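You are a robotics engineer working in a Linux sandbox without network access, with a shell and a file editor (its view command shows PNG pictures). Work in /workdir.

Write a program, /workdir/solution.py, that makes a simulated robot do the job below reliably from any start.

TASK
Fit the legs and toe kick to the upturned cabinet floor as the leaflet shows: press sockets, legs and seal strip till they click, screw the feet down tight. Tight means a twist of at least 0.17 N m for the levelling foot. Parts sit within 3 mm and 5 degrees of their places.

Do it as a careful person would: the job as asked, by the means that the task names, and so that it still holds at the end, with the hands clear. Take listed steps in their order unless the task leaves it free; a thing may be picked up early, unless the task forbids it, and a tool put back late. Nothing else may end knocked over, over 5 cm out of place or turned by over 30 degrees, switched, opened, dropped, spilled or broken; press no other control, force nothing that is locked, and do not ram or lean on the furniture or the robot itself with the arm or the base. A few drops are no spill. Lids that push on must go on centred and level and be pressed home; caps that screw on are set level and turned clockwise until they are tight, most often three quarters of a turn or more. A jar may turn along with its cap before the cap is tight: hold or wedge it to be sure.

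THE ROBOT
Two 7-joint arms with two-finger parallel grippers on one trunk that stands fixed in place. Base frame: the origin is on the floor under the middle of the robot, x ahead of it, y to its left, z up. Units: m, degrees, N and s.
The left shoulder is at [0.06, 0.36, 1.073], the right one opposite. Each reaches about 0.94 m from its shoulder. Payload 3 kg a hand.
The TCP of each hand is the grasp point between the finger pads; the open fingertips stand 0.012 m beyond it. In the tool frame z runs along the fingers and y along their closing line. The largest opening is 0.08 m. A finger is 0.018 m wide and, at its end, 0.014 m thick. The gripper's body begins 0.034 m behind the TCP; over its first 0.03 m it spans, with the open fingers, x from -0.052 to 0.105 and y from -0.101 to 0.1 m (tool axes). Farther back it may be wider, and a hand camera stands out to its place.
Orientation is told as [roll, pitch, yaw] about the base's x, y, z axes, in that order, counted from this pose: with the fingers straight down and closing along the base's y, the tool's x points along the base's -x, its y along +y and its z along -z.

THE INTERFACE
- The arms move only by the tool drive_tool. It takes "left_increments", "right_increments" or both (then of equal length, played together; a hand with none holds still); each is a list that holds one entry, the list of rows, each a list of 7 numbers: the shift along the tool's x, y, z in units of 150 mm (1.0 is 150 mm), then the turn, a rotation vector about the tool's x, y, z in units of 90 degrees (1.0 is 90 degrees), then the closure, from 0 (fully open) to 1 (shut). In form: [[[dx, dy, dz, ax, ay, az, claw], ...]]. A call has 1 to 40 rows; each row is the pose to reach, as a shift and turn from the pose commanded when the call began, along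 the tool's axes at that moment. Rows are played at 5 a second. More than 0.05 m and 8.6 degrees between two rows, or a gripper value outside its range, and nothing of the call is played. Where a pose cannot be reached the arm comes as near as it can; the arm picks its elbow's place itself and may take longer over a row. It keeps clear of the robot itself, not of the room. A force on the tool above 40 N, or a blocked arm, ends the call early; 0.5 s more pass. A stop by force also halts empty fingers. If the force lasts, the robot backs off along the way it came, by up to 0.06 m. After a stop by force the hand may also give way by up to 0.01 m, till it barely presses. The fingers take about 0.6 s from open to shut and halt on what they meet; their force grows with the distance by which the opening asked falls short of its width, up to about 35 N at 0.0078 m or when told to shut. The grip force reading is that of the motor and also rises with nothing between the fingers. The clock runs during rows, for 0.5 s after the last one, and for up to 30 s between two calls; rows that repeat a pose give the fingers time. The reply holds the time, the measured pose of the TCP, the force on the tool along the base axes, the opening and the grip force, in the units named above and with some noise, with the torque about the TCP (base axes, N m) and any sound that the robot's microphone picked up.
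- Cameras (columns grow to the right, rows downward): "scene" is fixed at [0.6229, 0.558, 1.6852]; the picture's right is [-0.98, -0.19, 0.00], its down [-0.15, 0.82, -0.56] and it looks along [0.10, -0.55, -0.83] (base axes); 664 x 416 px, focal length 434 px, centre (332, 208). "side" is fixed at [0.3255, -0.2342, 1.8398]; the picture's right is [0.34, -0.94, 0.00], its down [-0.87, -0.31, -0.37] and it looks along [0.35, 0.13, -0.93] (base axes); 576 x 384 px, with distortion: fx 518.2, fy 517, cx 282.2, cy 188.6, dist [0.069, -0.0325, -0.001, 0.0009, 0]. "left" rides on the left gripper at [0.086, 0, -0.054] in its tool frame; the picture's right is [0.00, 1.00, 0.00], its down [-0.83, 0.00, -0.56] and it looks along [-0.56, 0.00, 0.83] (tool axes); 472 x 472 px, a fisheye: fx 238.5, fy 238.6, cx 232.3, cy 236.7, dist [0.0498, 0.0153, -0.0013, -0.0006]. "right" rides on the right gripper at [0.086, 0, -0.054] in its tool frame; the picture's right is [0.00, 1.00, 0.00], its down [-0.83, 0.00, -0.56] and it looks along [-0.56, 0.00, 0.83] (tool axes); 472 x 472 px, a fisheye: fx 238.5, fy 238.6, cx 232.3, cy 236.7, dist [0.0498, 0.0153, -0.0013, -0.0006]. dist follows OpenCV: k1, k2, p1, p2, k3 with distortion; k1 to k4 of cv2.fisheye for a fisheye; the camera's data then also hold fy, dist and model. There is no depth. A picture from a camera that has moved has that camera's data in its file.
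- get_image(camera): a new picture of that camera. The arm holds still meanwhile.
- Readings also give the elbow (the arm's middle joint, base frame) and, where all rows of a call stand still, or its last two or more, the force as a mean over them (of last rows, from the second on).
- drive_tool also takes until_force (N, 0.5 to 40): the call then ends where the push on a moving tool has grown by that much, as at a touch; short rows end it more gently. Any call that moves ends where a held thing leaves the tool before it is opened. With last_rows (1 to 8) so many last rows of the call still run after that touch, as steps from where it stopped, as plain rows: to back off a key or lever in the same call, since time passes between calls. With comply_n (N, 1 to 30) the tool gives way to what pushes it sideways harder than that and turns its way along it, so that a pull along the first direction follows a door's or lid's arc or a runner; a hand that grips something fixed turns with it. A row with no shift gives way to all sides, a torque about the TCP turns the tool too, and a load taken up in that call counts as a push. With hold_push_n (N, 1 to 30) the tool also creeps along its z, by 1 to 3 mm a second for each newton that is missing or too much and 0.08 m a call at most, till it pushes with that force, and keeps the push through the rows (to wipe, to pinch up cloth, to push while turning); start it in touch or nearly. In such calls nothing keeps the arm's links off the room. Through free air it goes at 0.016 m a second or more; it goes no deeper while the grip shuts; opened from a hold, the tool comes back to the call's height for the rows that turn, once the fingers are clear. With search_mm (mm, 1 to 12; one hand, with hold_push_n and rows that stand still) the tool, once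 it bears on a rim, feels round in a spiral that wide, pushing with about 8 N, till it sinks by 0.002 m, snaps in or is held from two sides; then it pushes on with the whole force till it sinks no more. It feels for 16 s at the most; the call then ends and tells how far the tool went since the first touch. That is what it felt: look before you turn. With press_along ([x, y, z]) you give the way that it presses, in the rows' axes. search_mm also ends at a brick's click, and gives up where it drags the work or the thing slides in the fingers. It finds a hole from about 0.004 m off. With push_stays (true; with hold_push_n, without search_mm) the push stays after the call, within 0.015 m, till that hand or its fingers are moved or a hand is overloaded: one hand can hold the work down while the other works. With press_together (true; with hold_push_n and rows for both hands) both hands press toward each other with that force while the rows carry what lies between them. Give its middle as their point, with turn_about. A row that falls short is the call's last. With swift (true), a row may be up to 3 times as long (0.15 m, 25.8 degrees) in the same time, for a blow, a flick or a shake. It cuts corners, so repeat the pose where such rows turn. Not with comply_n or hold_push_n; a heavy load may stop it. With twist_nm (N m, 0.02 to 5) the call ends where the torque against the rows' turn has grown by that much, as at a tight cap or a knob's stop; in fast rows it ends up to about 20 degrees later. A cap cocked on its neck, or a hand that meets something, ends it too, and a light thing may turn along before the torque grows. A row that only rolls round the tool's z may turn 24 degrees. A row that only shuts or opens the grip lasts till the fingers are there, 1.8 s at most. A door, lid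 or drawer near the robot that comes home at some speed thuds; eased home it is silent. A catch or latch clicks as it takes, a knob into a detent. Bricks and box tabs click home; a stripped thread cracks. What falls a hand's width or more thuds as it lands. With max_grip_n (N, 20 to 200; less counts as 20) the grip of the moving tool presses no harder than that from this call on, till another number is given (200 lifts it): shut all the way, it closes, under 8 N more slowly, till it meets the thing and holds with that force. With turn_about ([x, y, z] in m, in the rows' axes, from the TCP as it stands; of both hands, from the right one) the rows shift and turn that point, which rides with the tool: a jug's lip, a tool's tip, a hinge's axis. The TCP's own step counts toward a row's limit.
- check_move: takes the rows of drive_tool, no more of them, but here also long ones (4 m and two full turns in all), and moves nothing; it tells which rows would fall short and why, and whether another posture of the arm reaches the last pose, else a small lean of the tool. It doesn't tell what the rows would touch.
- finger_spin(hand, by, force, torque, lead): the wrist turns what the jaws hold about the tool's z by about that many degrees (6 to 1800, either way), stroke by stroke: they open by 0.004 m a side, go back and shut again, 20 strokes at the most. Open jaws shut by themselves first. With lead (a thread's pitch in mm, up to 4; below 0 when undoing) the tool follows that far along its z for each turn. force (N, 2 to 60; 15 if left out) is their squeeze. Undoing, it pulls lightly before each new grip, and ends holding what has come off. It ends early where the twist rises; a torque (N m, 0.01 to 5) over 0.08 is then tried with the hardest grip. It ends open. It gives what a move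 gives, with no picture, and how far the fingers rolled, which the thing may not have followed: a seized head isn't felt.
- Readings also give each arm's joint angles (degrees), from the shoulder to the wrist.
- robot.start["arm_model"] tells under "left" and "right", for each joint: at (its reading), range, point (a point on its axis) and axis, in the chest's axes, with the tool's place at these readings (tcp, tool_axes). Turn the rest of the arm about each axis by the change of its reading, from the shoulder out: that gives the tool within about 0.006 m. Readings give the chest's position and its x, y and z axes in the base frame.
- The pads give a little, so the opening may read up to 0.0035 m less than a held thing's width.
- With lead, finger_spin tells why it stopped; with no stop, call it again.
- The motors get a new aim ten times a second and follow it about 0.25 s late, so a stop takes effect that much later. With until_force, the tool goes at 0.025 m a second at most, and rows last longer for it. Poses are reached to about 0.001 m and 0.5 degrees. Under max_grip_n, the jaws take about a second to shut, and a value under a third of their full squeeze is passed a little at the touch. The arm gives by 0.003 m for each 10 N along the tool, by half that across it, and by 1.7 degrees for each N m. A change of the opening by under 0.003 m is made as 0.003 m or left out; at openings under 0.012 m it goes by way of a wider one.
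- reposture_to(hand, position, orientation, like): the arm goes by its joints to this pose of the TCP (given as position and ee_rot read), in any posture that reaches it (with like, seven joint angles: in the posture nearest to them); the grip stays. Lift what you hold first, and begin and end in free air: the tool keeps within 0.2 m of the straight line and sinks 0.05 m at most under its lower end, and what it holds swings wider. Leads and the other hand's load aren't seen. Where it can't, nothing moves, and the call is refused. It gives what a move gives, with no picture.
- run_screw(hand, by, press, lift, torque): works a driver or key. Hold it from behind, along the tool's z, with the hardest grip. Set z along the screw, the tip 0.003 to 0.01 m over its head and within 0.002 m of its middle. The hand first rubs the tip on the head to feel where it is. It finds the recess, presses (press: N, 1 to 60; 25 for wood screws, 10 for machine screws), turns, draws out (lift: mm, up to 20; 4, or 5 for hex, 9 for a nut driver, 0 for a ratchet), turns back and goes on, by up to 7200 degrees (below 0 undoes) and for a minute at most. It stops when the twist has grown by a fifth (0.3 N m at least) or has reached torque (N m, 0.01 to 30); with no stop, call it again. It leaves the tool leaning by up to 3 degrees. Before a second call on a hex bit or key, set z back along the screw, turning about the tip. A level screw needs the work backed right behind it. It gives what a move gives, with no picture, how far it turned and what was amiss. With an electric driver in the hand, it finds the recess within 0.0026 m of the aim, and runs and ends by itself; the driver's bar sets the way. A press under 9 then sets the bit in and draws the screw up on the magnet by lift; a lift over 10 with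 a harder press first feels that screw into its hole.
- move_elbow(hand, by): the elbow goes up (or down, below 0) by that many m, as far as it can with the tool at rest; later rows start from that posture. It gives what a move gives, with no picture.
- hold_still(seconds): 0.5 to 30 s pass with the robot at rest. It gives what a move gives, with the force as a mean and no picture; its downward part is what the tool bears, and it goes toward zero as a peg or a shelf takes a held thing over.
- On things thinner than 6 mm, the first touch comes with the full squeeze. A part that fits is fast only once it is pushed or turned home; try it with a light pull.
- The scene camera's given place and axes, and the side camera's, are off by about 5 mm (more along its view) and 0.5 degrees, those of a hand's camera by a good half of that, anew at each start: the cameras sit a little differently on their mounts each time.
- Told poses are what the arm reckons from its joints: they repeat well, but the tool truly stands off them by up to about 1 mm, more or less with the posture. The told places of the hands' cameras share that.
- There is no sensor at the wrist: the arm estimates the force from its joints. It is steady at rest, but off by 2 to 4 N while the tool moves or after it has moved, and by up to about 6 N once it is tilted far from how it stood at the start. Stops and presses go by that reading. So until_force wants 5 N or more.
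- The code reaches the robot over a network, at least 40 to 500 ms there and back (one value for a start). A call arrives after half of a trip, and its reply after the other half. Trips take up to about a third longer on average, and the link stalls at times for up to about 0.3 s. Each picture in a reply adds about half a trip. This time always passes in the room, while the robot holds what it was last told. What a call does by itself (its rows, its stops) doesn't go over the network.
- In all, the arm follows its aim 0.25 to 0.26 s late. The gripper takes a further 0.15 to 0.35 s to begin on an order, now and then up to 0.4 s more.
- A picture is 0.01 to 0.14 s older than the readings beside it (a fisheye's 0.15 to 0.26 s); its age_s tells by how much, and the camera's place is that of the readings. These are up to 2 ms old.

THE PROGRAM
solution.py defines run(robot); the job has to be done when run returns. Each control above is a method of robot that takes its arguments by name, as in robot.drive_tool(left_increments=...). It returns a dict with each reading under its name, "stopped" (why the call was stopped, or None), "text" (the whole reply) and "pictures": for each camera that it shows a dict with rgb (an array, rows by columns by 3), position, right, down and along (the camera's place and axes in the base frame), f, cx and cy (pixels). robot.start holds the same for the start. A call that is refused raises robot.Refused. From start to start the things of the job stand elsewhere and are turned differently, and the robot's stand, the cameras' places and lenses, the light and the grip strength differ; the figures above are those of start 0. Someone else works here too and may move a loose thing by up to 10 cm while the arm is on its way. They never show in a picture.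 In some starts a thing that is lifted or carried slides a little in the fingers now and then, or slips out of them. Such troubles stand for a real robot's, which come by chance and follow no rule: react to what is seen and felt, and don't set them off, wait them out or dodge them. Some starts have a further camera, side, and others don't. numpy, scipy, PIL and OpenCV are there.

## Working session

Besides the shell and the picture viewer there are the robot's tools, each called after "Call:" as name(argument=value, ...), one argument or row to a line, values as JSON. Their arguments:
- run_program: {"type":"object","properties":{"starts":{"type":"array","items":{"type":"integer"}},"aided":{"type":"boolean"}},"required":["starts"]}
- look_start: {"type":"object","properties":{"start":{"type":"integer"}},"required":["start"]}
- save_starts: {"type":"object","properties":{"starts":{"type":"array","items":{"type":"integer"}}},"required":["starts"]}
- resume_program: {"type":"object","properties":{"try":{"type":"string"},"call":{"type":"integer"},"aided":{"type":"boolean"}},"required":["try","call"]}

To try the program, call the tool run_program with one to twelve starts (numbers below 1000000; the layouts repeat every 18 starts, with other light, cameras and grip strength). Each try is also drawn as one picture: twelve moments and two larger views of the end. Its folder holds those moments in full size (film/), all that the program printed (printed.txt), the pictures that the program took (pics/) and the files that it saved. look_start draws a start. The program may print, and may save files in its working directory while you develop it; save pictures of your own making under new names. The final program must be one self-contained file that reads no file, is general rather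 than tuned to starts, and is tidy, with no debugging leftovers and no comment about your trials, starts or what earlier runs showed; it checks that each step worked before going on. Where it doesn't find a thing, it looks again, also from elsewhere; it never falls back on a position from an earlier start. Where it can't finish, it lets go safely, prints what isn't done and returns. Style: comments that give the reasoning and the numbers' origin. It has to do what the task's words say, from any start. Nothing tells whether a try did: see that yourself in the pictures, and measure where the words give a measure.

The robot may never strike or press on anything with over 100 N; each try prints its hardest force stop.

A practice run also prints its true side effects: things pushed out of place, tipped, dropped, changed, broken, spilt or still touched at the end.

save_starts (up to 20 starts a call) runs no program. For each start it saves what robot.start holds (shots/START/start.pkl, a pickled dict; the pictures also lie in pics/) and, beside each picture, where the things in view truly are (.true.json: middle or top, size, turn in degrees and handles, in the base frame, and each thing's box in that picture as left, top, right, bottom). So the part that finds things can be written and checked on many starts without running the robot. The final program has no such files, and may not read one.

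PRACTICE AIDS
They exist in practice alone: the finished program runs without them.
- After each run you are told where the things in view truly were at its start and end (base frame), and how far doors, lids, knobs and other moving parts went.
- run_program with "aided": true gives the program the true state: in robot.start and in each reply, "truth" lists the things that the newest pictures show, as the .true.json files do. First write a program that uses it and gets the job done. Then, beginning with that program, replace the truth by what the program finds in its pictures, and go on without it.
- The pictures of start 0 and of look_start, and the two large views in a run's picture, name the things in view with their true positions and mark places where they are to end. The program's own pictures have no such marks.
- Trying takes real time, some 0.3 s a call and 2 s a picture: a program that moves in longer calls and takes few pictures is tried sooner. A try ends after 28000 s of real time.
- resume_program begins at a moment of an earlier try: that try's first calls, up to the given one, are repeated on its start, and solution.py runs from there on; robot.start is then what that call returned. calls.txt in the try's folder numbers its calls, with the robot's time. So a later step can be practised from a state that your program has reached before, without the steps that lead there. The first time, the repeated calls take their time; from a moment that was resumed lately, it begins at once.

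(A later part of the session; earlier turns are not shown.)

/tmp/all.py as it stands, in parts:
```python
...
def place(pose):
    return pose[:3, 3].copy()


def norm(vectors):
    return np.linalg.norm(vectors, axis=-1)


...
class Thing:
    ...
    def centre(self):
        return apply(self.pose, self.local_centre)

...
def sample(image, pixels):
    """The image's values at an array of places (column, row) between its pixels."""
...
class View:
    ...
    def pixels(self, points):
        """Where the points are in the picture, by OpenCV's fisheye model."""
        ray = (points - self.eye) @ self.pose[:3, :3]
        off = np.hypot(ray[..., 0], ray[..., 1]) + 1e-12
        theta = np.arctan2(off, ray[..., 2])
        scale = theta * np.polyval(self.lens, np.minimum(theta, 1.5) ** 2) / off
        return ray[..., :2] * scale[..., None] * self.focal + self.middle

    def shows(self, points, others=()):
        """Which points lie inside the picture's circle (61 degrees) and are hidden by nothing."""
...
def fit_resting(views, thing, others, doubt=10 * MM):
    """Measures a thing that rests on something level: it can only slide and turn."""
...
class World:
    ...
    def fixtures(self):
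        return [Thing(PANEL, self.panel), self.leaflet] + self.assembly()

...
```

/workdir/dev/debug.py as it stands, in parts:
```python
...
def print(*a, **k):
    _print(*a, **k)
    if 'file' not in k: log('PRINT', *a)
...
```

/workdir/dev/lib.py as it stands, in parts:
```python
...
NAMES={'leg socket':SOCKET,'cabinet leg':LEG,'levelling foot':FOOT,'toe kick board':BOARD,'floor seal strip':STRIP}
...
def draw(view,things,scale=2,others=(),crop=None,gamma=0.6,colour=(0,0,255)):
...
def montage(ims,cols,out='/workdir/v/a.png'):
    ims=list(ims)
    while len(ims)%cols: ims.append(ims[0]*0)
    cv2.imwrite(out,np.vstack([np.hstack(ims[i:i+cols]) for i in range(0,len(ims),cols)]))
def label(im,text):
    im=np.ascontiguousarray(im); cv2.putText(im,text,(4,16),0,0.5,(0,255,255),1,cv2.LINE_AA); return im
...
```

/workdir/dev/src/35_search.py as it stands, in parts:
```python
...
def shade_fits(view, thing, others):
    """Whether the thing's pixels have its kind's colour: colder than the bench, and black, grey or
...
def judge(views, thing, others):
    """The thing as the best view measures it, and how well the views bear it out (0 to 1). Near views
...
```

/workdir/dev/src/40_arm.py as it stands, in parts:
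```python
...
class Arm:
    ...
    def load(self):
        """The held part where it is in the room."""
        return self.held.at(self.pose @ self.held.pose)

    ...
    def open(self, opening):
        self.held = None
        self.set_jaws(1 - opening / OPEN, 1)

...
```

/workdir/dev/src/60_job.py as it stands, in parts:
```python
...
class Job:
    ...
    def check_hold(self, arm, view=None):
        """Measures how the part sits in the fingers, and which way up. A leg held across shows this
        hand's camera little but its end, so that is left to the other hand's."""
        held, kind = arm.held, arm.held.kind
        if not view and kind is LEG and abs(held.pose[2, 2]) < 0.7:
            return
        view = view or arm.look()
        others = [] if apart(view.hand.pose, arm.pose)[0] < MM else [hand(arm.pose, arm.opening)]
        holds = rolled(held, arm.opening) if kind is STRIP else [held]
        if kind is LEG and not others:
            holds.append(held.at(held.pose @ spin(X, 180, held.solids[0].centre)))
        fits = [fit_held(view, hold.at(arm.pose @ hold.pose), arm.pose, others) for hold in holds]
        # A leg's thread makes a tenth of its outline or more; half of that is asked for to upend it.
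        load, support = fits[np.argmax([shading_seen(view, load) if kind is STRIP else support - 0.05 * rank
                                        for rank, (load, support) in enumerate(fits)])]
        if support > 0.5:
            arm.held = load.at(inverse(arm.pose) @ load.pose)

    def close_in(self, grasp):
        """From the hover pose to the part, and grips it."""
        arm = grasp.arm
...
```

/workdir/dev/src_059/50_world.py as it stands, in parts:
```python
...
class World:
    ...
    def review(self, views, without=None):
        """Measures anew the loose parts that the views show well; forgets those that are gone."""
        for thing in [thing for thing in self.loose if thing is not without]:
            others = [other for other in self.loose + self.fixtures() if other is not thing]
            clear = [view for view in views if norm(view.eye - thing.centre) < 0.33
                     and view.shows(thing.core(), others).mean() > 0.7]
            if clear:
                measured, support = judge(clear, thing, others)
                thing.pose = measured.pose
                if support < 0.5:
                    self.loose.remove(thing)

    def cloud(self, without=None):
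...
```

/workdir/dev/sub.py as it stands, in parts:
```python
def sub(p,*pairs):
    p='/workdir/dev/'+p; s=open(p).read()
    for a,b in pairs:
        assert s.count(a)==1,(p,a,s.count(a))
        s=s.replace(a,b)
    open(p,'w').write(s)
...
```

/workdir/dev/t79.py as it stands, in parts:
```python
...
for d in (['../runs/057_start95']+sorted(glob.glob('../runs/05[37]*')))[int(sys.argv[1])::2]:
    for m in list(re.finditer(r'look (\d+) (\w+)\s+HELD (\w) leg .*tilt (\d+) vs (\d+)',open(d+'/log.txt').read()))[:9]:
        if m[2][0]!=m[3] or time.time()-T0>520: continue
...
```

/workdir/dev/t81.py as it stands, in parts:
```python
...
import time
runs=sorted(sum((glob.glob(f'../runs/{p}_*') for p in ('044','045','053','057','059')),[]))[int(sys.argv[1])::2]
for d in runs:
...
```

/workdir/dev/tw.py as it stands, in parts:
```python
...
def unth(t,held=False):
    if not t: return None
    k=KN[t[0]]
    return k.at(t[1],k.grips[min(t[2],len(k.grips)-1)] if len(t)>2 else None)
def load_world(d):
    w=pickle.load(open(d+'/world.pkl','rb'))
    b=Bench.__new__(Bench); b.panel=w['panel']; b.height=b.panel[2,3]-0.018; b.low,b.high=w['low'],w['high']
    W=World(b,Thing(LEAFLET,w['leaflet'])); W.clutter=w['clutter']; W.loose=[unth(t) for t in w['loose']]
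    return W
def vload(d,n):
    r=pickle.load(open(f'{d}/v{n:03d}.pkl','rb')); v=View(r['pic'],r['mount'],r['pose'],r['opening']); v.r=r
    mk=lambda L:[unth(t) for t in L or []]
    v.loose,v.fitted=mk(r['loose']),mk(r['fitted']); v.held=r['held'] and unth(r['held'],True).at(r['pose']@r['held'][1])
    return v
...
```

Call:
run_program(
  starts=[115,116,117,118,119,120,121,122,123,124,125,126],
  aided=true,
)

```text
start 115: the program ran to its end; ended at 1399 s after 710 calls; force stops 0; side effects: none; picture: runs/060_start115/film.png
truly, at the start (base frame, m): toe kick board middle [0.72, -0.403, 0.76], turned 2.0 degrees; leg socket middle [0.608, 0.094, 0.74], turned 176.0 degrees; leg socket middle [0.862, 0.374, 0.74], turned -59.0 degrees; leg socket middle [0.721, 0.099, 0.74], turned -88.0 degrees; leg socket middle [0.651, 0.32, 0.74], turned 153.0 degrees; cabinet leg middle [0.755, 0.205, 0.736], turned -135.0 degrees; cabinet leg middle [0.658, 0.186, 0.736], turned -17.0 degrees; cabinet leg middle [0.726, 0.322, 0.736], turned 83.0 degrees; cabinet leg middle [0.559, 0.224, 0.736], turned -3.0 degrees; levelling foot middle [0.537, -0.309, 0.736], turned 40.0 degrees; levelling foot middle [0.663, -0.292, 0.736], turned -3.0 degrees; levelling foot middle [0.731, -0.271, 0.736], turned 178.0 degrees; levelling foot middle [0.911, -0.275, 0.736], turned -113.0 degrees; floor seal strip middle [0.661, -0.475, 0.73], turned -176.0 degrees; cabinet floor panel middle [0.688, -0.085, 0.729], turned -90.0 degrees; cabinet leg leaflet middle [0.932, -0.012, 0.853], turned -91.0 degrees
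truly, at the end (base frame, m): toe kick board middle [0.63, -0.087, 0.778], turned -90.0 degrees; leg socket middle [0.773, -0.181, 0.748], turned 90.0 degrees; leg socket middle [0.643, -0.181, 0.748], turned -90.0 degrees; leg socket middle [0.773, 0.009, 0.748], turned 0.0 degrees; leg socket middle [0.643, 0.009, 0.748], turned 90.0 degrees; cabinet leg middle [0.643, 0.009, 0.783], turned 76.0 degrees; cabinet leg middle [0.773, -0.181, 0.783], turned 60.0 degrees; cabinet leg middle [0.643, -0.181, 0.783], turned 63.0 degrees; cabinet leg middle [0.773, 0.009, 0.783], turned -59.0 degrees; levelling foot middle [0.773, 0.009, 0.824], turned -155.0 degrees; levelling foot middle [0.773, -0.181, 0.824], turned -168.0 degrees; levelling foot middle [0.643, 0.009, 0.824], turned -76.0 degrees; levelling foot middle [0.643, -0.181, 0.824], turned -8.0 degrees; floor seal strip middle [0.604, -0.087, 0.819], turned -90.0 degrees; door plank middle [0.655, 0.578, 0.732], turned 0.0 degrees; door plank middle [0.655, 0.503, 0.732], turned 0.0 degrees
Trouble: the socket slipped out of the right hand.
All parts are fitted.

start 116: the program ran to its end; ended at 1354 s after 720 calls; force stops 0; side effects: none; picture: runs/060_start116/film.png
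truly, at the start (base frame, m): toe kick board middle [0.681, -0.393, 0.76], turned -178.0 degrees; leg socket middle [0.816, 0.348, 0.74], turned -81.0 degrees; leg socket middle [0.701, 0.274, 0.74], turned -105.0 degrees; leg socket middle [0.55, 0.223, 0.74], turned 177.0 degrees; leg socket middle [0.785, 0.196, 0.74], turned -160.0 degrees; cabinet leg middle [0.93, 0.314, 0.736], turned -72.0 degrees; cabinet leg middle [0.59, 0.336, 0.736], turned 153.0 degrees; cabinet leg middle [0.567, 0.162, 0.736], turned 143.0 degrees; cabinet leg middle [0.672, 0.167, 0.736], turned -98.0 degrees; levelling foot middle [0.577, -0.301, 0.736], turned 92.0 degrees; levelling foot middle [0.671, -0.309, 0.736], turned -104.0 degrees; levelling foot middle [0.76, -0.3, 0.736], turned -112.0 degrees; levelling foot middle [0.862, -0.304, 0.736], turned 176.0 degrees; floor seal strip middle [0.699, -0.484, 0.73], turned 7.0 degrees; cabinet floor panel middle [0.688, -0.085, 0.729], turned -90.0 degrees; door plank middle [0.655, 0.428, 0.732], turned 0.0 degrees
truly, at the end (base frame, m): toe kick board middle [0.629, -0.086, 0.778], turned -90.0 degrees; leg socket middle [0.642, -0.181, 0.748], turned -90.0 degrees; leg socket middle [0.772, 0.009, 0.748], turned -90.0 degrees; leg socket middle [0.772, -0.181, 0.748], turned 180.0 degrees; leg socket middle [0.642, 0.009, 0.748], turned 180.0 degrees; cabinet leg middle [0.642, -0.181, 0.783], turned -9.0 degrees; cabinet leg middle [0.642, 0.009, 0.783], turned 165.0 degrees; cabinet leg middle [0.772, 0.009, 0.783], turned -46.0 degrees; cabinet leg middle [0.772, -0.181, 0.783], turned 60.0 degrees; levelling foot middle [0.772, -0.181, 0.824], turned -148.0 degrees; levelling foot middle [0.642, 0.009, 0.824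], turned 1.0 degrees; levelling foot middle [0.772, 0.009, 0.824], turned 54.0 degrees; levelling foot middle [0.642, -0.181, 0.824], turned -18.0 degrees; floor seal strip middle [0.603, -0.086, 0.819], turned 90.0 degrees; door plank middle [0.655, 0.578, 0.732], turned 0.0 degrees; door plank middle [0.655, 0.503, 0.732], turned 0.0 degrees
Trouble: the leg is not where it was.
All parts are fitted.

start 117: the program ran to its end; ended at 1341 s after 720 calls; force stops 0; side effects: none; picture: runs/060_start117/film.png
truly, at the start (base frame, m): toe kick board middle [0.695, -0.394, 0.76], turned -178.0 degrees; leg socket middle [0.568, 0.125, 0.74], turned 178.0 degrees; leg socket middle [0.606, 0.356, 0.74], turned -10.0 degrees; leg socket middle [0.805, 0.375, 0.74], turned 102.0 degrees; leg socket middle [0.786, 0.248, 0.74], turned -164.0 degrees; cabinet leg middle [0.784, 0.142, 0.736], turned -46.0 degrees; cabinet leg middle [0.579, 0.253, 0.736], turned -100.0 degrees; cabinet leg middle [0.659, 0.111, 0.736], turned -130.0 degrees; cabinet leg middle [0.68, 0.222, 0.736], turned -83.0 degrees; levelling foot middle [0.56, -0.284, 0.736], turned -70.0 degrees; levelling foot middle [0.647, -0.278, 0.736], turned 50.0 degrees; levelling foot middle [0.744, -0.301, 0.736], turned -114.0 degrees; levelling foot middle [0.884, -0.345, 0.736], turned -39.0 degrees; floor seal strip middle [0.707, -0.47, 0.73], turned 1.0 degrees; door plank middle [0.655, 0.428, 0.732], turned 0.0 degrees; cabinet floor panel middle [0.688, -0.085, 0.729], turned -90.0 degrees
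truly, at the end (base frame, m): toe kick board middle [0.629, -0.086, 0.778], turned -90.0 degrees; leg socket middle [0.773, 0.009, 0.748], turned -180.0 degrees; leg socket middle [0.642, -0.181, 0.748], turned -90.0 degrees; leg socket middle [0.643, 0.009, 0.748], turned 90.0 degrees; leg socket middle [0.772, -0.181, 0.748], turned 180.0 degrees; cabinet leg middle [0.773, 0.009, 0.783], turned 29.0 degrees; cabinet leg middle [0.772, -0.181, 0.783], turned 60.0 degrees; cabinet leg middle [0.643, 0.009, 0.783], turned 75.0 degrees; cabinet leg middle [0.642, -0.181, 0.783], turned 135.0 degrees; levelling foot middle [0.772, -0.181, 0.824], turned 34.0 degrees; levelling foot middle [0.643, 0.009, 0.824], turned 155.0 degrees; levelling foot middle [0.773, 0.009, 0.824], turned 35.0 degrees; levelling foot middle [0.642, -0.181, 0.824], turned 111.0 degrees; floor seal strip middle [0.604, -0.086, 0.818], turned 90.0 degrees; door plank middle [0.655, 0.578, 0.732], turned 0.0 degrees; door plank middle [0.655, 0.503, 0.732], turned 0.0 degrees
Trouble: the leg is not where it was.
Trouble: the leg slipped out of the left hand.
All parts are fitted.

start 118: the program ran to its end; ended at 1668 s after 762 calls; force stops 0; side effects: none; picture: runs/060_start118/film.png
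truly, at the start (base frame, m): toe kick board middle [0.682, -0.394, 0.76], turned 178.0 degrees; leg socket middle [0.684, 0.332, 0.74], turned 15.0 degrees; leg socket middle [0.758, 0.195, 0.74], turned -103.0 degrees; leg socket middle [0.615, 0.221, 0.74], turned 15.0 degrees; leg socket middle [0.583, 0.129, 0.74], turned 42.0 degrees; cabinet leg middle [0.577, 0.346, 0.736], turned 132.0 degrees; cabinet leg middle [0.55, 0.221, 0.736], turned 103.0 degrees; cabinet leg middle [0.822, 0.306, 0.736], turned 132.0 degrees; cabinet leg middle [0.933, 0.234, 0.736], turned -3.0 degrees; levelling foot middle [0.586, -0.291, 0.736], turned 50.0 degrees; levelling foot middle [0.681, -0.268, 0.736], turned -90.0 degrees; levelling foot middle [0.779, -0.28, 0.736], turned -80.0 degrees; levelling foot middle [0.913, -0.359, 0.736], turned 57.0 degrees; floor seal strip middle [0.772, -0.478, 0.73], turned -3.0 degrees; cabinet floor panel middle [0.688, -0.085, 0.729], turned -90.0 degrees; cabinet leg leaflet middle [0.934, -0.025, 0.853], turned -90.0 degrees
truly, at the end (base frame, m): toe kick board middle [0.629, -0.086, 0.778], turned -90.0 degrees; leg socket middle [0.642, -0.18, 0.748], turned -89.0 degrees; leg socket middle [0.642, 0.01, 0.748], turned -90.0 degrees; leg socket middle [0.772, -0.18, 0.748], turned 0.0 degrees; leg socket middle [0.772, 0.01, 0.748], turned 90.0 degrees; cabinet leg middle [0.772, -0.18, 0.783], turned 164.0 degrees; cabinet leg middle [0.772, 0.01, 0.783], turned -67.0 degrees; cabinet leg middle [0.642, 0.01, 0.783], turned 91.0 degrees; cabinet leg middle [0.642, -0.18, 0.783], turned -61.0 degrees; levelling foot middle [0.772, -0.18, 0.824], turned 155.0 degrees; levelling foot middle [0.642, 0.009, 0.824],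 turned 0.0 degrees; levelling foot middle [0.772, 0.01, 0.824], turned 85.0 degrees; levelling foot middle [0.642, -0.18, 0.824], turned -148.0 degrees; floor seal strip middle [0.604, -0.086, 0.819], turned 90.0 degrees; door plank middle [0.655, 0.578, 0.732], turned 0.0 degrees; door plank middle [0.655, 0.503, 0.732], turned 0.0 degrees
Trouble: the leg slipped out of the left hand.
Trouble: the leg slipped out of the left hand.
All parts are fitted.

start 119: the program ran to its end; ended at 1471 s after 720 calls; force stops 0; side effects: none; picture: runs/060_start119/film.png
truly, at the start (base frame, m): toe kick board middle [0.695, -0.375, 0.76], turned -178.0 degrees; leg socket middle [0.673, 0.2, 0.74], turned 136.0 degrees; leg socket middle [0.606, 0.108, 0.74], turned 35.0 degrees; leg socket middle [0.735, 0.355, 0.74], turned 120.0 degrees; leg socket middle [0.779, 0.198, 0.74], turned 171.0 degrees; cabinet leg middle [0.771, 0.115, 0.736], turned 149.0 degrees; cabinet leg middle [0.786, 0.284, 0.736], turned 112.0 degrees; cabinet leg middle [0.612, 0.288, 0.736], turned -41.0 degrees; cabinet leg middle [0.93, 0.254, 0.736], turned -77.0 degrees; levelling foot middle [0.579, -0.279, 0.736], turned -4.0 degrees; levelling foot middle [0.658, -0.262, 0.736], turned -91.0 degrees; levelling foot middle [0.737, -0.265, 0.736], turned 84.0 degrees; levelling foot middle [0.917, -0.318, 0.736], turned 7.0 degrees; floor seal strip middle [0.745, -0.463, 0.73], turned 10.0 degrees; door plank middle [0.655, 0.428, 0.732], turned 0.0 degrees; cabinet floor panel middle [0.688, -0.085, 0.729], turned -90.0 degrees
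truly, at the end (base frame, m): toe kick board middle [0.629, -0.086, 0.778], turned -90.0 degrees; leg socket middle [0.772, 0.009, 0.748], turned -180.0 degrees; leg socket middle [0.772, -0.181, 0.748], turned 0.0 degrees; leg socket middle [0.642, -0.181, 0.748], turned -180.0 degrees; leg socket middle [0.642, 0.009, 0.748], turned -180.0 degrees; cabinet leg middle [0.772, -0.181, 0.783], turned 44.0 degrees; cabinet leg middle [0.642, 0.009, 0.783], turned -179.0 degrees; cabinet leg middle [0.772, 0.009, 0.783], turned 30.0 degrees; cabinet leg middle [0.642, -0.181, 0.783], turned 23.0 degrees; levelling foot middle [0.772, 0.009, 0.824], turned 11.0 degrees; levelling foot middle [0.772, -0.181, 0.824], turned -17.0 degrees; levelling foot middle [0.642, 0.009, 0.824], turned -170.0 degrees; levelling foot middle [0.642, -0.181, 0.824], turned 127.0 degrees; floor seal strip middle [0.603, -0.086, 0.818], turned 90.0 degrees; door plank middle [0.655, 0.578, 0.732], turned 0.0 degrees; door plank middle [0.655, 0.503, 0.732], turned 0.0 degrees
All parts are fitted.

start 120: the program ran to its end; ended at 1745 s after 749 calls; force stops 0; side effects: none; picture: runs/060_start120/film.png
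truly, at the start (base frame, m): toe kick board middle [0.681, -0.392, 0.76], turned 179.0 degrees; leg socket middle [0.647, 0.093, 0.74], turned 94.0 degrees; leg socket middle [0.701, 0.345, 0.74], turned -172.0 degrees; leg socket middle [0.904, 0.23, 0.74], turned 75.0 degrees; leg socket middle [0.583, 0.184, 0.74], turned -41.0 degrees; cabinet leg middle [0.719, 0.145, 0.736], turned 76.0 degrees; cabinet leg middle [0.74, 0.225, 0.736], turned -14.0 degrees; cabinet leg middle [0.817, 0.258, 0.736], turned -62.0 degrees; cabinet leg middle [0.832, 0.377, 0.736], turned -45.0 degrees; levelling foot middle [0.586, -0.295, 0.736], turned 32.0 degrees; levelling foot middle [0.667, -0.29, 0.736], turned -86.0 degrees; levelling foot middle [0.913, -0.346, 0.736], turned 98.0 degrees; levelling foot middle [0.773, -0.274, 0.736], turned 98.0 degrees; floor seal strip middle [0.686, -0.468, 0.73], turned -6.0 degrees; door plank middle [0.655, 0.428, 0.732], turned 0.0 degrees; cabinet floor panel middle [0.688, -0.085, 0.729], turned -90.0 degrees
truly, at the end (base frame, m): toe kick board middle [0.629, -0.087, 0.778], turned -90.0 degrees; leg socket middle [0.773, -0.181, 0.748], turned 0.0 degrees; leg socket middle [0.643, 0.009, 0.748], turned -180.0 degrees; leg socket middle [0.643, -0.181, 0.748], turned 90.0 degrees; leg socket middle [0.773, 0.009, 0.748], turned 0.0 degrees; cabinet leg middle [0.643, -0.181, 0.783], turned 68.0 degrees; cabinet leg middle [0.643, 0.009, 0.783], turned 75.0 degrees; cabinet leg middle [0.773, -0.181, 0.783], turned 60.0 degrees; cabinet leg middle [0.773, 0.009, 0.783], turned 45.0 degrees; levelling foot middle [0.773, 0.009, 0.824], turned -162.0 degrees; levelling foot middle [0.643, 0.009, 0.824], turned 19.0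 degrees; levelling foot middle [0.643, -0.181, 0.824], turned -142.0 degrees; levelling foot middle [0.773, -0.181, 0.824], turned -157.0 degrees; floor seal strip middle [0.604, -0.087, 0.818], turned 90.0 degrees; door plank middle [0.655, 0.578, 0.732], turned 0.0 degrees; door plank middle [0.655, 0.503, 0.732], turned 0.0 degrees
Trouble: the leg is not where it was.
All parts are fitted.

start 121: the program ran to its end; ended at 1665 s after 728 calls; force stops 0; side effects: none; picture: runs/060_start121/film.png
truly, at the start (base frame, m): toe kick board middle [0.694, -0.401, 0.76], turned -175.0 degrees; leg socket middle [0.758, 0.143, 0.74], turned -165.0 degrees; leg socket middle [0.586, 0.12, 0.74], turned 83.0 degrees; leg socket middle [0.707, 0.345, 0.74], turned 164.0 degrees; leg socket middle [0.565, 0.216, 0.74], turned 173.0 degrees; cabinet leg middle [0.665, 0.109, 0.736], turned 104.0 degrees; cabinet leg middle [0.67, 0.242, 0.736], turned 50.0 degrees; cabinet leg middle [0.792, 0.311, 0.736], turned 64.0 degrees; cabinet leg middle [0.935, 0.294, 0.736], turned 67.0 degrees; levelling foot middle [0.595, -0.29, 0.736], turned -98.0 degrees; levelling foot middle [0.673, -0.299, 0.736], turned -85.0 degrees; levelling foot middle [0.756, -0.292, 0.736], turned -67.0 degrees; levelling foot middle [0.884, -0.38, 0.736], turned -136.0 degrees; floor seal strip middle [0.704, -0.488, 0.73], turned -174.0 degrees; cabinet floor panel middle [0.688, -0.085, 0.729], turned -90.0 degrees; door plank middle [0.655, 0.428, 0.732], turned 0.0 degrees
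truly, at the end (base frame, m): toe kick board middle [0.629, -0.086, 0.778], turned -90.0 degrees; leg socket middle [0.642, 0.009, 0.748], turned 180.0 degrees; leg socket middle [0.772, -0.181, 0.748], turned 0.0 degrees; leg socket middle [0.642, -0.181, 0.748], turned 90.0 degrees; leg socket middle [0.772, 0.009, 0.748], turned -180.0 degrees; cabinet leg middle [0.772, 0.009, 0.783], turned -60.0 degrees; cabinet leg middle [0.772, -0.181, 0.783], turned 60.0 degrees; cabinet leg middle [0.642, 0.009, 0.783], turned 75.0 degrees; cabinet leg middle [0.642, -0.181, 0.783], turned 122.0 degrees; levelling foot middle [0.772, -0.181, 0.824], turned 22.0 degrees; levelling foot middle [0.642, 0.009, 0.824], turned 21.0 degrees; levelling foot middle [0.772, 0.009, 0.824], turned 98.0 degrees; levelling foot middle [0.642, -0.181, 0.824], turned 30.0 degrees; floor seal strip middle [0.603, -0.086, 0.819], turned -90.0 degrees; door plank middle [0.655, 0.578, 0.732], turned 0.0 degrees; door plank middle [0.655, 0.503, 0.732], turned 0.0 degrees
Trouble: the socket is not where it was.
All parts are fitted.

start 122: the program ran to its end; ended at 1675 s after 752 calls; force stops 0; side effects: none; picture: runs/060_start122/film.png
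truly, at the start (base frame, m): toe kick board middle [0.697, -0.388, 0.76], turned 178.0 degrees; leg socket middle [0.583, 0.318, 0.74], turned 115.0 degrees; leg socket middle [0.713, 0.202, 0.74], turned -43.0 degrees; leg socket middle [0.542, 0.105, 0.74], turned 178.0 degrees; leg socket middle [0.746, 0.112, 0.74], turned 82.0 degrees; cabinet leg middle [0.644, 0.109, 0.736], turned 128.0 degrees; cabinet leg middle [0.7, 0.305, 0.736], turned 58.0 degrees; cabinet leg middle [0.539, 0.19, 0.736], turned 94.0 degrees; cabinet leg middle [0.921, 0.32, 0.736], turned -88.0 degrees; levelling foot middle [0.569, -0.305, 0.736], turned -95.0 degrees; levelling foot middle [0.697, -0.29, 0.736], turned -89.0 degrees; levelling foot middle [0.912, -0.31, 0.736], turned 94.0 degrees; levelling foot middle [0.819, -0.285, 0.736], turned 156.0 degrees; floor seal strip middle [0.761, -0.48, 0.73], turned 3.0 degrees; cabinet floor panel middle [0.688, -0.085, 0.729], turned -90.0 degrees; cabinet leg leaflet middle [0.934, -0.025, 0.853], turned -90.0 degrees
truly, at the end (base frame, m): toe kick board middle [0.63, -0.086, 0.778], turned -90.0 degrees; leg socket middle [0.644, 0.009, 0.748], turned 90.0 degrees; leg socket middle [0.774, 0.009, 0.748], turned 0.0 degrees; leg socket middle [0.773, -0.181, 0.748], turned 180.0 degrees; leg socket middle [0.643, -0.181, 0.748], turned 91.0 degrees; cabinet leg middle [0.644, 0.009, 0.783], turned -105.0 degrees; cabinet leg middle [0.773, -0.181, 0.783], turned 60.0 degrees; cabinet leg middle [0.774, 0.009, 0.783], turned -59.0 degrees; cabinet leg middle [0.643, -0.181, 0.783], turned 22.0 degrees; levelling foot middle [0.774, 0.009, 0.824], turned 55.0 degrees; levelling foot middle [0.773, -0.181, 0.824],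 turned 1.0 degrees; levelling foot middle [0.643, -0.181, 0.824], turned -147.0 degrees; levelling foot middle [0.644, 0.009, 0.824], turned -84.0 degrees; floor seal strip middle [0.605, -0.086, 0.818], turned 90.0 degrees; door plank middle [0.655, 0.578, 0.732], turned 0.0 degrees; door plank middle [0.655, 0.503, 0.732], turned 0.0 degrees
Trouble: the socket slipped out of the right hand.
Trouble: the socket slipped out of the left hand.
All parts are fitted.

start 123: the program ran to its end; ended at 1464 s after 753 calls; force stops 0; side effects: none; picture: runs/060_start123/film.png
truly, at the start (base frame, m): toe kick board middle [0.671, -0.373, 0.76], turned -4.0 degrees; leg socket middle [0.736, 0.217, 0.74], turned -74.0 degrees; leg socket middle [0.698, 0.106, 0.74], turned 43.0 degrees; leg socket middle [0.551, 0.088, 0.74], turned 87.0 degrees; leg socket middle [0.601, 0.257, 0.74], turned 32.0 degrees; cabinet leg middle [0.889, 0.267, 0.736], turned 174.0 degrees; cabinet leg middle [0.797, 0.363, 0.736], turned -76.0 degrees; cabinet leg middle [0.571, 0.167, 0.736], turned -138.0 degrees; cabinet leg middle [0.774, 0.095, 0.736], turned 148.0 degrees; levelling foot middle [0.567, -0.276, 0.736], turned -91.0 degrees; levelling foot middle [0.668, -0.285, 0.736], turned -104.0 degrees; levelling foot middle [0.777, -0.274, 0.736], turned -97.0 degrees; levelling foot middle [0.854, -0.377, 0.736], turned 73.0 degrees; floor seal strip middle [0.739, -0.484, 0.73], turned 0.0 degrees; cabinet floor panel middle [0.688, -0.085, 0.729], turned -90.0 degrees; door plank middle [0.655, 0.428, 0.732], turned 0.0 degrees
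truly, at the end (base frame, m): toe kick board middle [0.63, -0.086, 0.778], turned -90.0 degrees; leg socket middle [0.644, 0.01, 0.748], turned -90.0 degrees; leg socket middle [0.643, -0.18, 0.748], turned 90.0 degrees; leg socket middle [0.773, -0.181, 0.748], turned 0.0 degrees; leg socket middle [0.774, 0.009, 0.748], turned 90.0 degrees; cabinet leg middle [0.643, -0.18, 0.783], turned 50.0 degrees; cabinet leg middle [0.774, 0.009, 0.783], turned 29.0 degrees; cabinet leg middle [0.773, -0.181, 0.783], turned 60.0 degrees; cabinet leg middle [0.644, 0.01, 0.783], turned -65.0 degrees; levelling foot middle [0.644, 0.01, 0.824], turned -16.0 degrees; levelling foot middle [0.773, -0.181, 0.824], turned -14.0 degrees; levelling foot middle [0.774, 0.009, 0.824], turned 23.0 degrees; levelling foot middle [0.643, -0.18, 0.824], turned -106.0 degrees; floor seal strip middle [0.605, -0.086, 0.819], turned 90.0 degrees; door plank middle [0.655, 0.578, 0.732], turned 0.0 degrees; door plank middle [0.655, 0.503, 0.732], turned 0.0 degrees
Trouble: the socket is not where it was.
All parts are fitted.

start 124: the program ran to its end; ended at 1378 s after 698 calls; force stops 0; side effects: none; picture: runs/060_start124/film.png
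truly, at the start (base frame, m): toe kick board middle [0.668, -0.37, 0.76], turned -179.0 degrees; leg socket middle [0.628, 0.126, 0.74], turned -88.0 degrees; leg socket middle [0.59, 0.276, 0.74], turned -32.0 degrees; leg socket middle [0.757, 0.231, 0.74], turned 65.0 degrees; leg socket middle [0.757, 0.139, 0.74], turned -104.0 degrees; cabinet leg middle [0.834, 0.338, 0.736], turned -8.0 degrees; cabinet leg middle [0.667, 0.212, 0.736], turned 89.0 degrees; cabinet leg middle [0.851, 0.234, 0.736], turned 175.0 degrees; cabinet leg middle [0.543, 0.153, 0.736], turned 66.0 degrees; levelling foot middle [0.578, -0.279, 0.736], turned -177.0 degrees; levelling foot middle [0.669, -0.282, 0.736], turned -87.0 degrees; levelling foot middle [0.815, -0.288, 0.736], turned -82.0 degrees; levelling foot middle [0.902, -0.325, 0.736], turned 30.0 degrees; floor seal strip middle [0.678, -0.441, 0.73], turned 1.0 degrees; cabinet floor panel middle [0.688, -0.085, 0.729], turned -90.0 degrees; cabinet leg leaflet middle [0.934, -0.032, 0.853], turned -90.0 degrees
truly, at the end (base frame, m): toe kick board middle [0.629, -0.084, 0.778], turned -90.0 degrees; leg socket middle [0.772, -0.18, 0.748], turned -91.0 degrees; leg socket middle [0.642, -0.18, 0.748], turned -1.0 degrees; leg socket middle [0.773, 0.01, 0.748], turned 90.0 degrees; leg socket middle [0.643, 0.01, 0.748], turned -91.0 degrees; cabinet leg middle [0.772, -0.18, 0.783], turned 60.0 degrees; cabinet leg middle [0.643, 0.01, 0.783], turned 75.0 degrees; cabinet leg middle [0.642, -0.18, 0.783], turned 60.0 degrees; cabinet leg middle [0.773, 0.01, 0.783], turned -61.0 degrees; levelling foot middle [0.773, 0.01, 0.824], turned -162.0 degrees; levelling foot middle [0.643, 0.01, 0.824],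 turned 18.0 degrees; levelling foot middle [0.772, -0.18, 0.824], turned 8.0 degrees; levelling foot middle [0.642, -0.18, 0.824], turned 135.0 degrees; floor seal strip middle [0.604, -0.084, 0.818], turned 90.0 degrees; door plank middle [0.655, 0.578, 0.732], turned 0.0 degrees; door plank middle [0.655, 0.503, 0.732], turned 0.0 degrees
All parts are fitted.

start 125: the program ran to its end; ended at 1479 s after 775 calls; force stops 0; side effects: none; picture: runs/060_start125/film.png
truly, at the start (base frame, m): toe kick board middle [0.833, -0.386, 0.76], turned 175.0 degrees; leg socket middle [0.611, 0.124, 0.74], turned -36.0 degrees; leg socket middle [0.598, 0.295, 0.74], turned 69.0 degrees; leg socket middle [0.766, 0.126, 0.74], turned -98.0 degrees; leg socket middle [0.675, 0.209, 0.74], turned -79.0 degrees; cabinet leg middle [0.773, 0.222, 0.736], turned 156.0 degrees; cabinet leg middle [0.897, 0.264, 0.736], turned 32.0 degrees; cabinet leg middle [0.741, 0.365, 0.736], turned 164.0 degrees; cabinet leg middle [0.825, 0.326, 0.736], turned -85.0 degrees; levelling foot middle [0.64, -0.357, 0.736], turned 92.0 degrees; levelling foot middle [0.636, -0.269, 0.736], turned -87.0 degrees; levelling foot middle [0.862, -0.286, 0.736], turned 9.0 degrees; levelling foot middle [0.582, -0.435, 0.736], turned -57.0 degrees; floor seal strip middle [0.81, -0.493, 0.73], turned 171.0 degrees; cabinet floor panel middle [0.688, -0.085, 0.729], turned -90.0 degrees
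truly, at the end (base frame, m): toe kick board middle [0.629, -0.086, 0.778], turned -90.0 degrees; leg socket middle [0.773, -0.18, 0.748], turned -90.0 degrees; leg socket middle [0.772, 0.01, 0.748], turned 90.0 degrees; leg socket middle [0.643, -0.18, 0.748], turned -90.0 degrees; leg socket middle [0.642, 0.01, 0.748], turned -90.0 degrees; cabinet leg middle [0.642, 0.01, 0.783], turned 75.0 degrees; cabinet leg middle [0.643, -0.18, 0.783], turned 124.0 degrees; cabinet leg middle [0.772, 0.01, 0.783], turned 46.0 degrees; cabinet leg middle [0.773, -0.18, 0.783], turned 19.0 degrees; levelling foot middle [0.772, 0.01, 0.824], turned -103.0 degrees; levelling foot middle [0.642, 0.01, 0.824], turned 18.0 degrees; levelling foot middle [0.643, -0.18, 0.824], turned 129.0 degrees; levelling foot middle [0.773, -0.18, 0.824], turned 78.0 degrees; floor seal strip middle [0.604, -0.086, 0.818], turned -90.0 degrees; door plank middle [0.655, 0.578, 0.732], turned 0.0 degrees; door plank middle [0.655, 0.503, 0.732], turned 0.0 degrees
Trouble: the leg slipped out of the right hand.
Trouble: the leg is not where it was.
All parts are fitted.

start 126: the program ran to its end; ended at 1362 s after 726 calls; force stops 0; side effects: none; picture: runs/060_start126/film.png
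truly, at the start (base frame, m): toe kick board middle [0.692, -0.389, 0.76], turned 180.0 degrees; leg socket middle [0.612, 0.118, 0.74], turned 137.0 degrees; leg socket middle [0.781, 0.343, 0.74], turned -28.0 degrees; leg socket middle [0.708, 0.124, 0.74], turned 65.0 degrees; leg socket middle [0.925, 0.328, 0.74], turned -129.0 degrees; cabinet leg middle [0.706, 0.285, 0.736], turned -97.0 degrees; cabinet leg middle [0.811, 0.249, 0.736], turned 162.0 degrees; cabinet leg middle [0.917, 0.25, 0.736], turned 176.0 degrees; cabinet leg middle [0.606, 0.234, 0.736], turned 99.0 degrees; levelling foot middle [0.583, -0.266, 0.736], turned -176.0 degrees; levelling foot middle [0.652, -0.294, 0.736], turned -93.0 degrees; levelling foot middle [0.784, -0.295, 0.736], turned 34.0 degrees; levelling foot middle [0.891, -0.347, 0.736], turned -23.0 degrees; floor seal strip middle [0.7, -0.488, 0.73], turned 171.0 degrees; cabinet floor panel middle [0.688, -0.085, 0.729], turned -90.0 degrees; door plank middle [0.655, 0.428, 0.732], turned 0.0 degrees
truly, at the end (base frame, m): toe kick board middle [0.629, -0.085, 0.778], turned -90.0 degrees; leg socket middle [0.772, 0.009, 0.748], turned -180.0 degrees; leg socket middle [0.642, 0.009, 0.748], turned -90.0 degrees; leg socket middle [0.772, -0.181, 0.748], turned 90.0 degrees; leg socket middle [0.642, -0.181, 0.748], turned 180.0 degrees; cabinet leg middle [0.772, 0.009, 0.783], turned 50.0 degrees; cabinet leg middle [0.772, -0.181, 0.783], turned 60.0 degrees; cabinet leg middle [0.642, -0.181, 0.783], turned 120.0 degrees; cabinet leg middle [0.642, 0.009, 0.783], turned -75.0 degrees; levelling foot middle [0.642, 0.009, 0.824], turned -100.0 degrees; levelling foot middle [0.772, -0.181, 0.824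], turned -48.0 degrees; levelling foot middle [0.772, 0.009, 0.824], turned -161.0 degrees; levelling foot middle [0.642, -0.181, 0.824], turned 112.0 degrees; floor seal strip middle [0.604, -0.085, 0.818], turned -90.0 degrees; door plank middle [0.655, 0.578, 0.732], turned 0.0 degrees; door plank middle [0.655, 0.503, 0.732], turned 0.0 degrees
Trouble: the socket is not where it was.
All parts are fitted.
```

```bash
cd /workdir/dev && ls ../runs | tail -3 && grep -l BUG ../runs/060*/log.txt; grep -H " found .*[0-9]" ../runs/060*/log.txt | grep -v "^[^:]*:\[  [67][0-9]" | sed 's/..\/runs\///; s/  */ /g; s/\/log.txt//' | cut -c1-200 | head -30; for d in ../runs/0{59,60}*; do echo -n "${d:8} "; grep "  stroke" $d/log.txt | awk '$NF>0.15{printf "%s/%s ", $(NF-2), $NF}'; echo; done; cat build.sh
```

```text
060_start124
060_start125
060_start126
060_start115:[ 122 223.3] found socket@[ 726.9 -108.9 758.3] 0.98
060_start116:[ 318 552.2] found leg90@[662.1 145.2 736.1] 0.98
060_start116:[ 318 552.2] found leg90@[800.2 580.3 736.1] 0.68
060_start117:[ 223 384.4] found leg90@[621.5 142.1 736.4] 0.96
060_start117:[ 287 518.6] found leg90@[549.5 350.1 736.4] 0.94
060_start118:[ 277 545.2] found leg90@[794.2 285.8 736.1] 0.91
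060_start118:[ 296 609.9] found leg90@[677.7 126. 736.1] 0.98
060_start120:[ 148 322.9] found leg90@[718.6 144.3 735.9] 0.99
060_start120:[ 257 574.9] found leg90@[718.8 144.8 735.9] 0.96
060_start120:[ 317 716.4] found leg90@[764.7 92.5 735.9] 0.94
060_start121:[ 134 286.0] found socket@[778.9 209.2 739.8] 0.94
060_start122:[ 123 257.5] found socket@[570. 108.8 740.4] 0.80
060_start122:[ 172 376.3] found socket@[643.2 9.8 750.4] 0.99
060_start123:[ 169 310.4] found socket@[674.3 180.6 740.2] 0.95
060_start123:[ 298 567.5] found leg90@[889.7 266.2 736.3] 0.99
060_start123:[ 298 567.5] found leg90@[804.9 578.8 736.3] 0.63
060_start125:[ 242 414.0] found leg90@[ 706.3 -106.2 754.4] 0.78
060_start125:[ 361 671.6] found leg90@[656.2 165.7 736.4] 0.78
060_start126:[ 113 195.2] found socket@[764.7 113.1 740.2] 0.79
059_start103 2.5/0.93 2.6/0.53 0.2/0.58 3.2/0.18 3.4/0.51 
059_start104 0.5/0.70 0.4/0.78 0.5/0.97 -0.3/0.71 
059_start105 0.6/0.51 -2.2/0.67 0.2/0.44 0.7/0.60 
059_start106 1.1/0.70 1.1/0.38 1.6/0.74 0.9/0.45 
059_start107 -0.4/0.37 0.9/0.37 1.3/0.44 2.6/0.28 
059_start108 2.6/0.75 -0.0/0.65 -0.4/0.92 1.2/0.62 
059_start109 2.6/0.47 1.9/0.62 2.4/0.73 3.1/0.45 
059_start110 2.2/0.65 2.3/0.93 0.4/0.94 1.7/0.51 
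059_start111 0.3/0.67 0.4/0.87 0.9/0.91 0.9/0.70 
059_start112 1.5/0.47 1.1/0.34 2.0/0.44 2.2/0.25 2.1/0.66 
059_start113 2.0/0.55 0.5/0.53 0.7/0.48 1.4/0.72 
059_start114 1.3/0.63 1.6/0.85 1.2/0.84 2.3/0.78 
060_start115 1.8/0.51 0.5/0.47 1.2/0.48 0.2/0.63 
060_start116 -0.7/0.42 -0.5/0.70 0.8/0.61 -0.1/0.48 
060_start117 -0.2/0.79 0.6/0.86 -0.1/0.83 1.2/0.80 
060_start118 0.8/0.62 -0.1/0.45 0.2/0.42 -2.0/0.53 
060_start119 0.6/0.48 1.1/0.66 0.8/0.47 2.0/0.54 
060_start120 2.1/1.00 0.9/0.64 0.9/0.75 0.7/0.59 
060_start121 3.2/0.66 0.4/0.54 0.1/0.51 0.6/0.73 
060_start122 2.1/0.31 0.7/0.74 1.1/0.93 -0.5/0.89 
060_start123 1.6/0.80 1.5/0.86 1.7/0.87 0.8/0.76 
060_start124 0.0/0.67 3.3/0.65 2.2/0.42 1.8/0.51 
060_start125 1.0/0.45 0.8/0.44 0.0/0.62 1.1/0.26 1.2/0.60 
060_start126 2.1/0.66 0.8/0.43 0.5/0.39 1.7/0.52 
#!/bin/bash
cd /workdir/dev
if [ "$1" = final ]; then cat src/*.py > ../solution.py
else (cat src/*.py; echo; echo "TRACE='set_up survey choose_grasp take hand_over lay_down install set_on screw_down press_home back_off rake take_rake'.split()"; cat debug.py; [ -n "$1" ] && cat "$1") > ../solution.py; fi
python3 -m py_compile ../solution.py && wc -l ../solution.py
```

```bash
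cd /workdir/dev && cat > t82.py <<'EOF'
from tw import *
# things that were dropped from the list between two looks although the truth has them there
for d in sorted(sum((glob.glob(f'../runs/{p}_*') for p in sys.argv[1:]),[])):
    fs=sorted(glob.glob(d+'/v*.pkl')); prev=None
    for f in fs:
        r=pickle.load(open(f,'rb'))
        if prev and prev['loose']:
            now=[unth(t) for t in r['loose'] or []]
            for t in map(unth,prev['loose']):
                if any(o.kind is t.kind and norm(o.centre-t.centre)<0.015 for o in now): continue
                tr=[x for x in (r['truth'] or [])+(prev['truth'] or []) if NAMES.get(x['name']) is t.kind and norm(np.array(x['centre'])-t.centre)<0.008]
                off=norm((place(prev['pose'])-t.centre)[:2])
                if tr and off>0.065 and not (r['held'] and r['held'][0]==t.kind.name and off<0.09): print(d[8:],f[-8:-4],t.kind.name,(t.centre*1000).round(),'off',round(off*1000))
        prev=r
EOF
python3 t82.py 053 057 059 060 | head -30
```

```text
053_start80 v020 leg [572. 167. 736.] off 166
053_start84 v031 leg [719. 144. 736.] off 202
053_start89 v045 leg [897. 264. 736.] off 79
057_start97 v028 socket [609.  92. 740.] off 201
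057_start97 v078 toe kick [ 720. -404.  760.] off 95
059_start110 v054 toe kick [ 835. -405.  760.] off 96
060_start120 v026 leg [719. 145. 736.] off 200
060_start120 v037 leg [719. 144. 736.] off 267
060_start123 v047 leg [890. 266. 736.] off 209
```

```bash
cd /workdir/dev && cat > t83.py <<'EOF'
from tw import *
ims=[]
for a in sys.argv[1:]:
    r,n,x,y=a.split(':'); d=glob.glob('../runs/'+r+'*')[0]; W=load_world(d); v=vload(d,int(n))
    t=min(v.loose,key=lambda t:norm(t.centre[:2]*1000-[float(x),float(y)]))
    others=[o for o in v.loose+v.fitted+W.fixtures() if o is not t]
    f,fit=fit_resting([v],t,others)
    core=t.core(); seen=v.shows(core,others); c=core[seen]
    print(a,t.kind.name,'dist',norm(v.eye-t.centre).round(3),'core seen',seen.mean().round(2),'fit seen',round(fit.seen,2),'sup',round(fit.support,2),'spread',fit.spread[:2]*1000,'shade',shade_fits(v,f,others),np.median(sample(v.bright,v.pixels(c))).round(2),np.percentile(sample(v.warm,v.pixels(c)),[50,70]),'judge',round(judge([v],t,others)[1],2))
    ims.append(label(draw(v,[t],0.8),a))
montage(ims,3)
EOF
python3 t83.py 053_start80:19:572:167 053_start84:30:719:144 057_start97:27:609:92 060_start120:25:719:145 060_start120:36:719:144 060_start123:46:890:266
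```

```text
053_start80:19:572:167 leg dist 0.226 core seen 1.0 fit seen 0.59 sup 0.5 spread [0.55 0.89] shade False 0.48 [-0.87 -0.85] judge 0.32
053_start84:30:719:144 leg dist 0.315 core seen 0.87 fit seen 0.64 sup 0.88 spread [0.57 2.11] shade True 1.11 [-0.74 -0.72] judge 0.0
057_start97:27:609:92 socket dist 0.422 core seen 1.0 fit seen 1.0 sup 0.69 spread [0.75 1.55] shade True 0.15 [-1.29 -1.17] judge 0.0
060_start120:25:719:145 leg dist 0.306 core seen 0.91 fit seen 0.7 sup 0.82 spread [0.52 1.72] shade True 1.06 [-0.74 -0.71] judge 0.0
060_start120:36:719:144 leg dist 0.33 core seen 0.72 fit seen 0.44 sup 0.66 spread [2.45 8.99] shade True 0.69 [-0.83 -0.79] judge 0.0
060_start123:46:890:266 leg dist 0.267 core seen 0.91 fit seen 0.63 sup 0.75 spread [0.72 0.53] shade False 0.47 [-0.91 -0.85] judge 0.49
```

View /workdir/v/a.png

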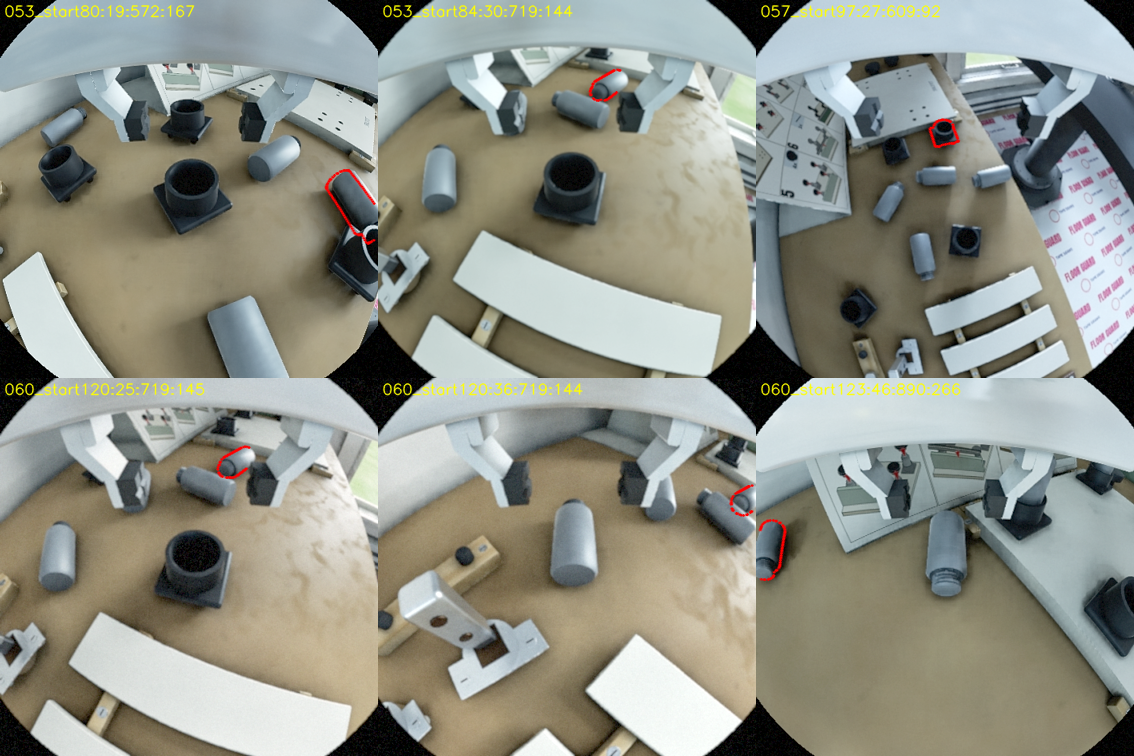

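```bash
cd /workdir/dev && cp -r src src_060 && cat > /tmp/e3.py <<'EOF'
from sub import sub
sub('src/50_world.py',
('''                thing.pose = measured.pose
                if support < 0.5:
                    self.loose.remove(thing)
''','''                if support > 0.5:
                    thing.pose = measured.pose
                elif not any(shade_fits(view, thing, others) for view in clear):    # else just poorly seen
                    self.loose.remove(thing)
'''))
EOF
PYTHONPATH=$PYTHONPATH:. python3 /tmp/e3.py; awk 'length>110{print FILENAME": "FNR}' src/*; ./build.sh && python3 undefined.py | head -5
```

```text
2410 ../solution.py
unused _restore
unused os
unused def _restore
```

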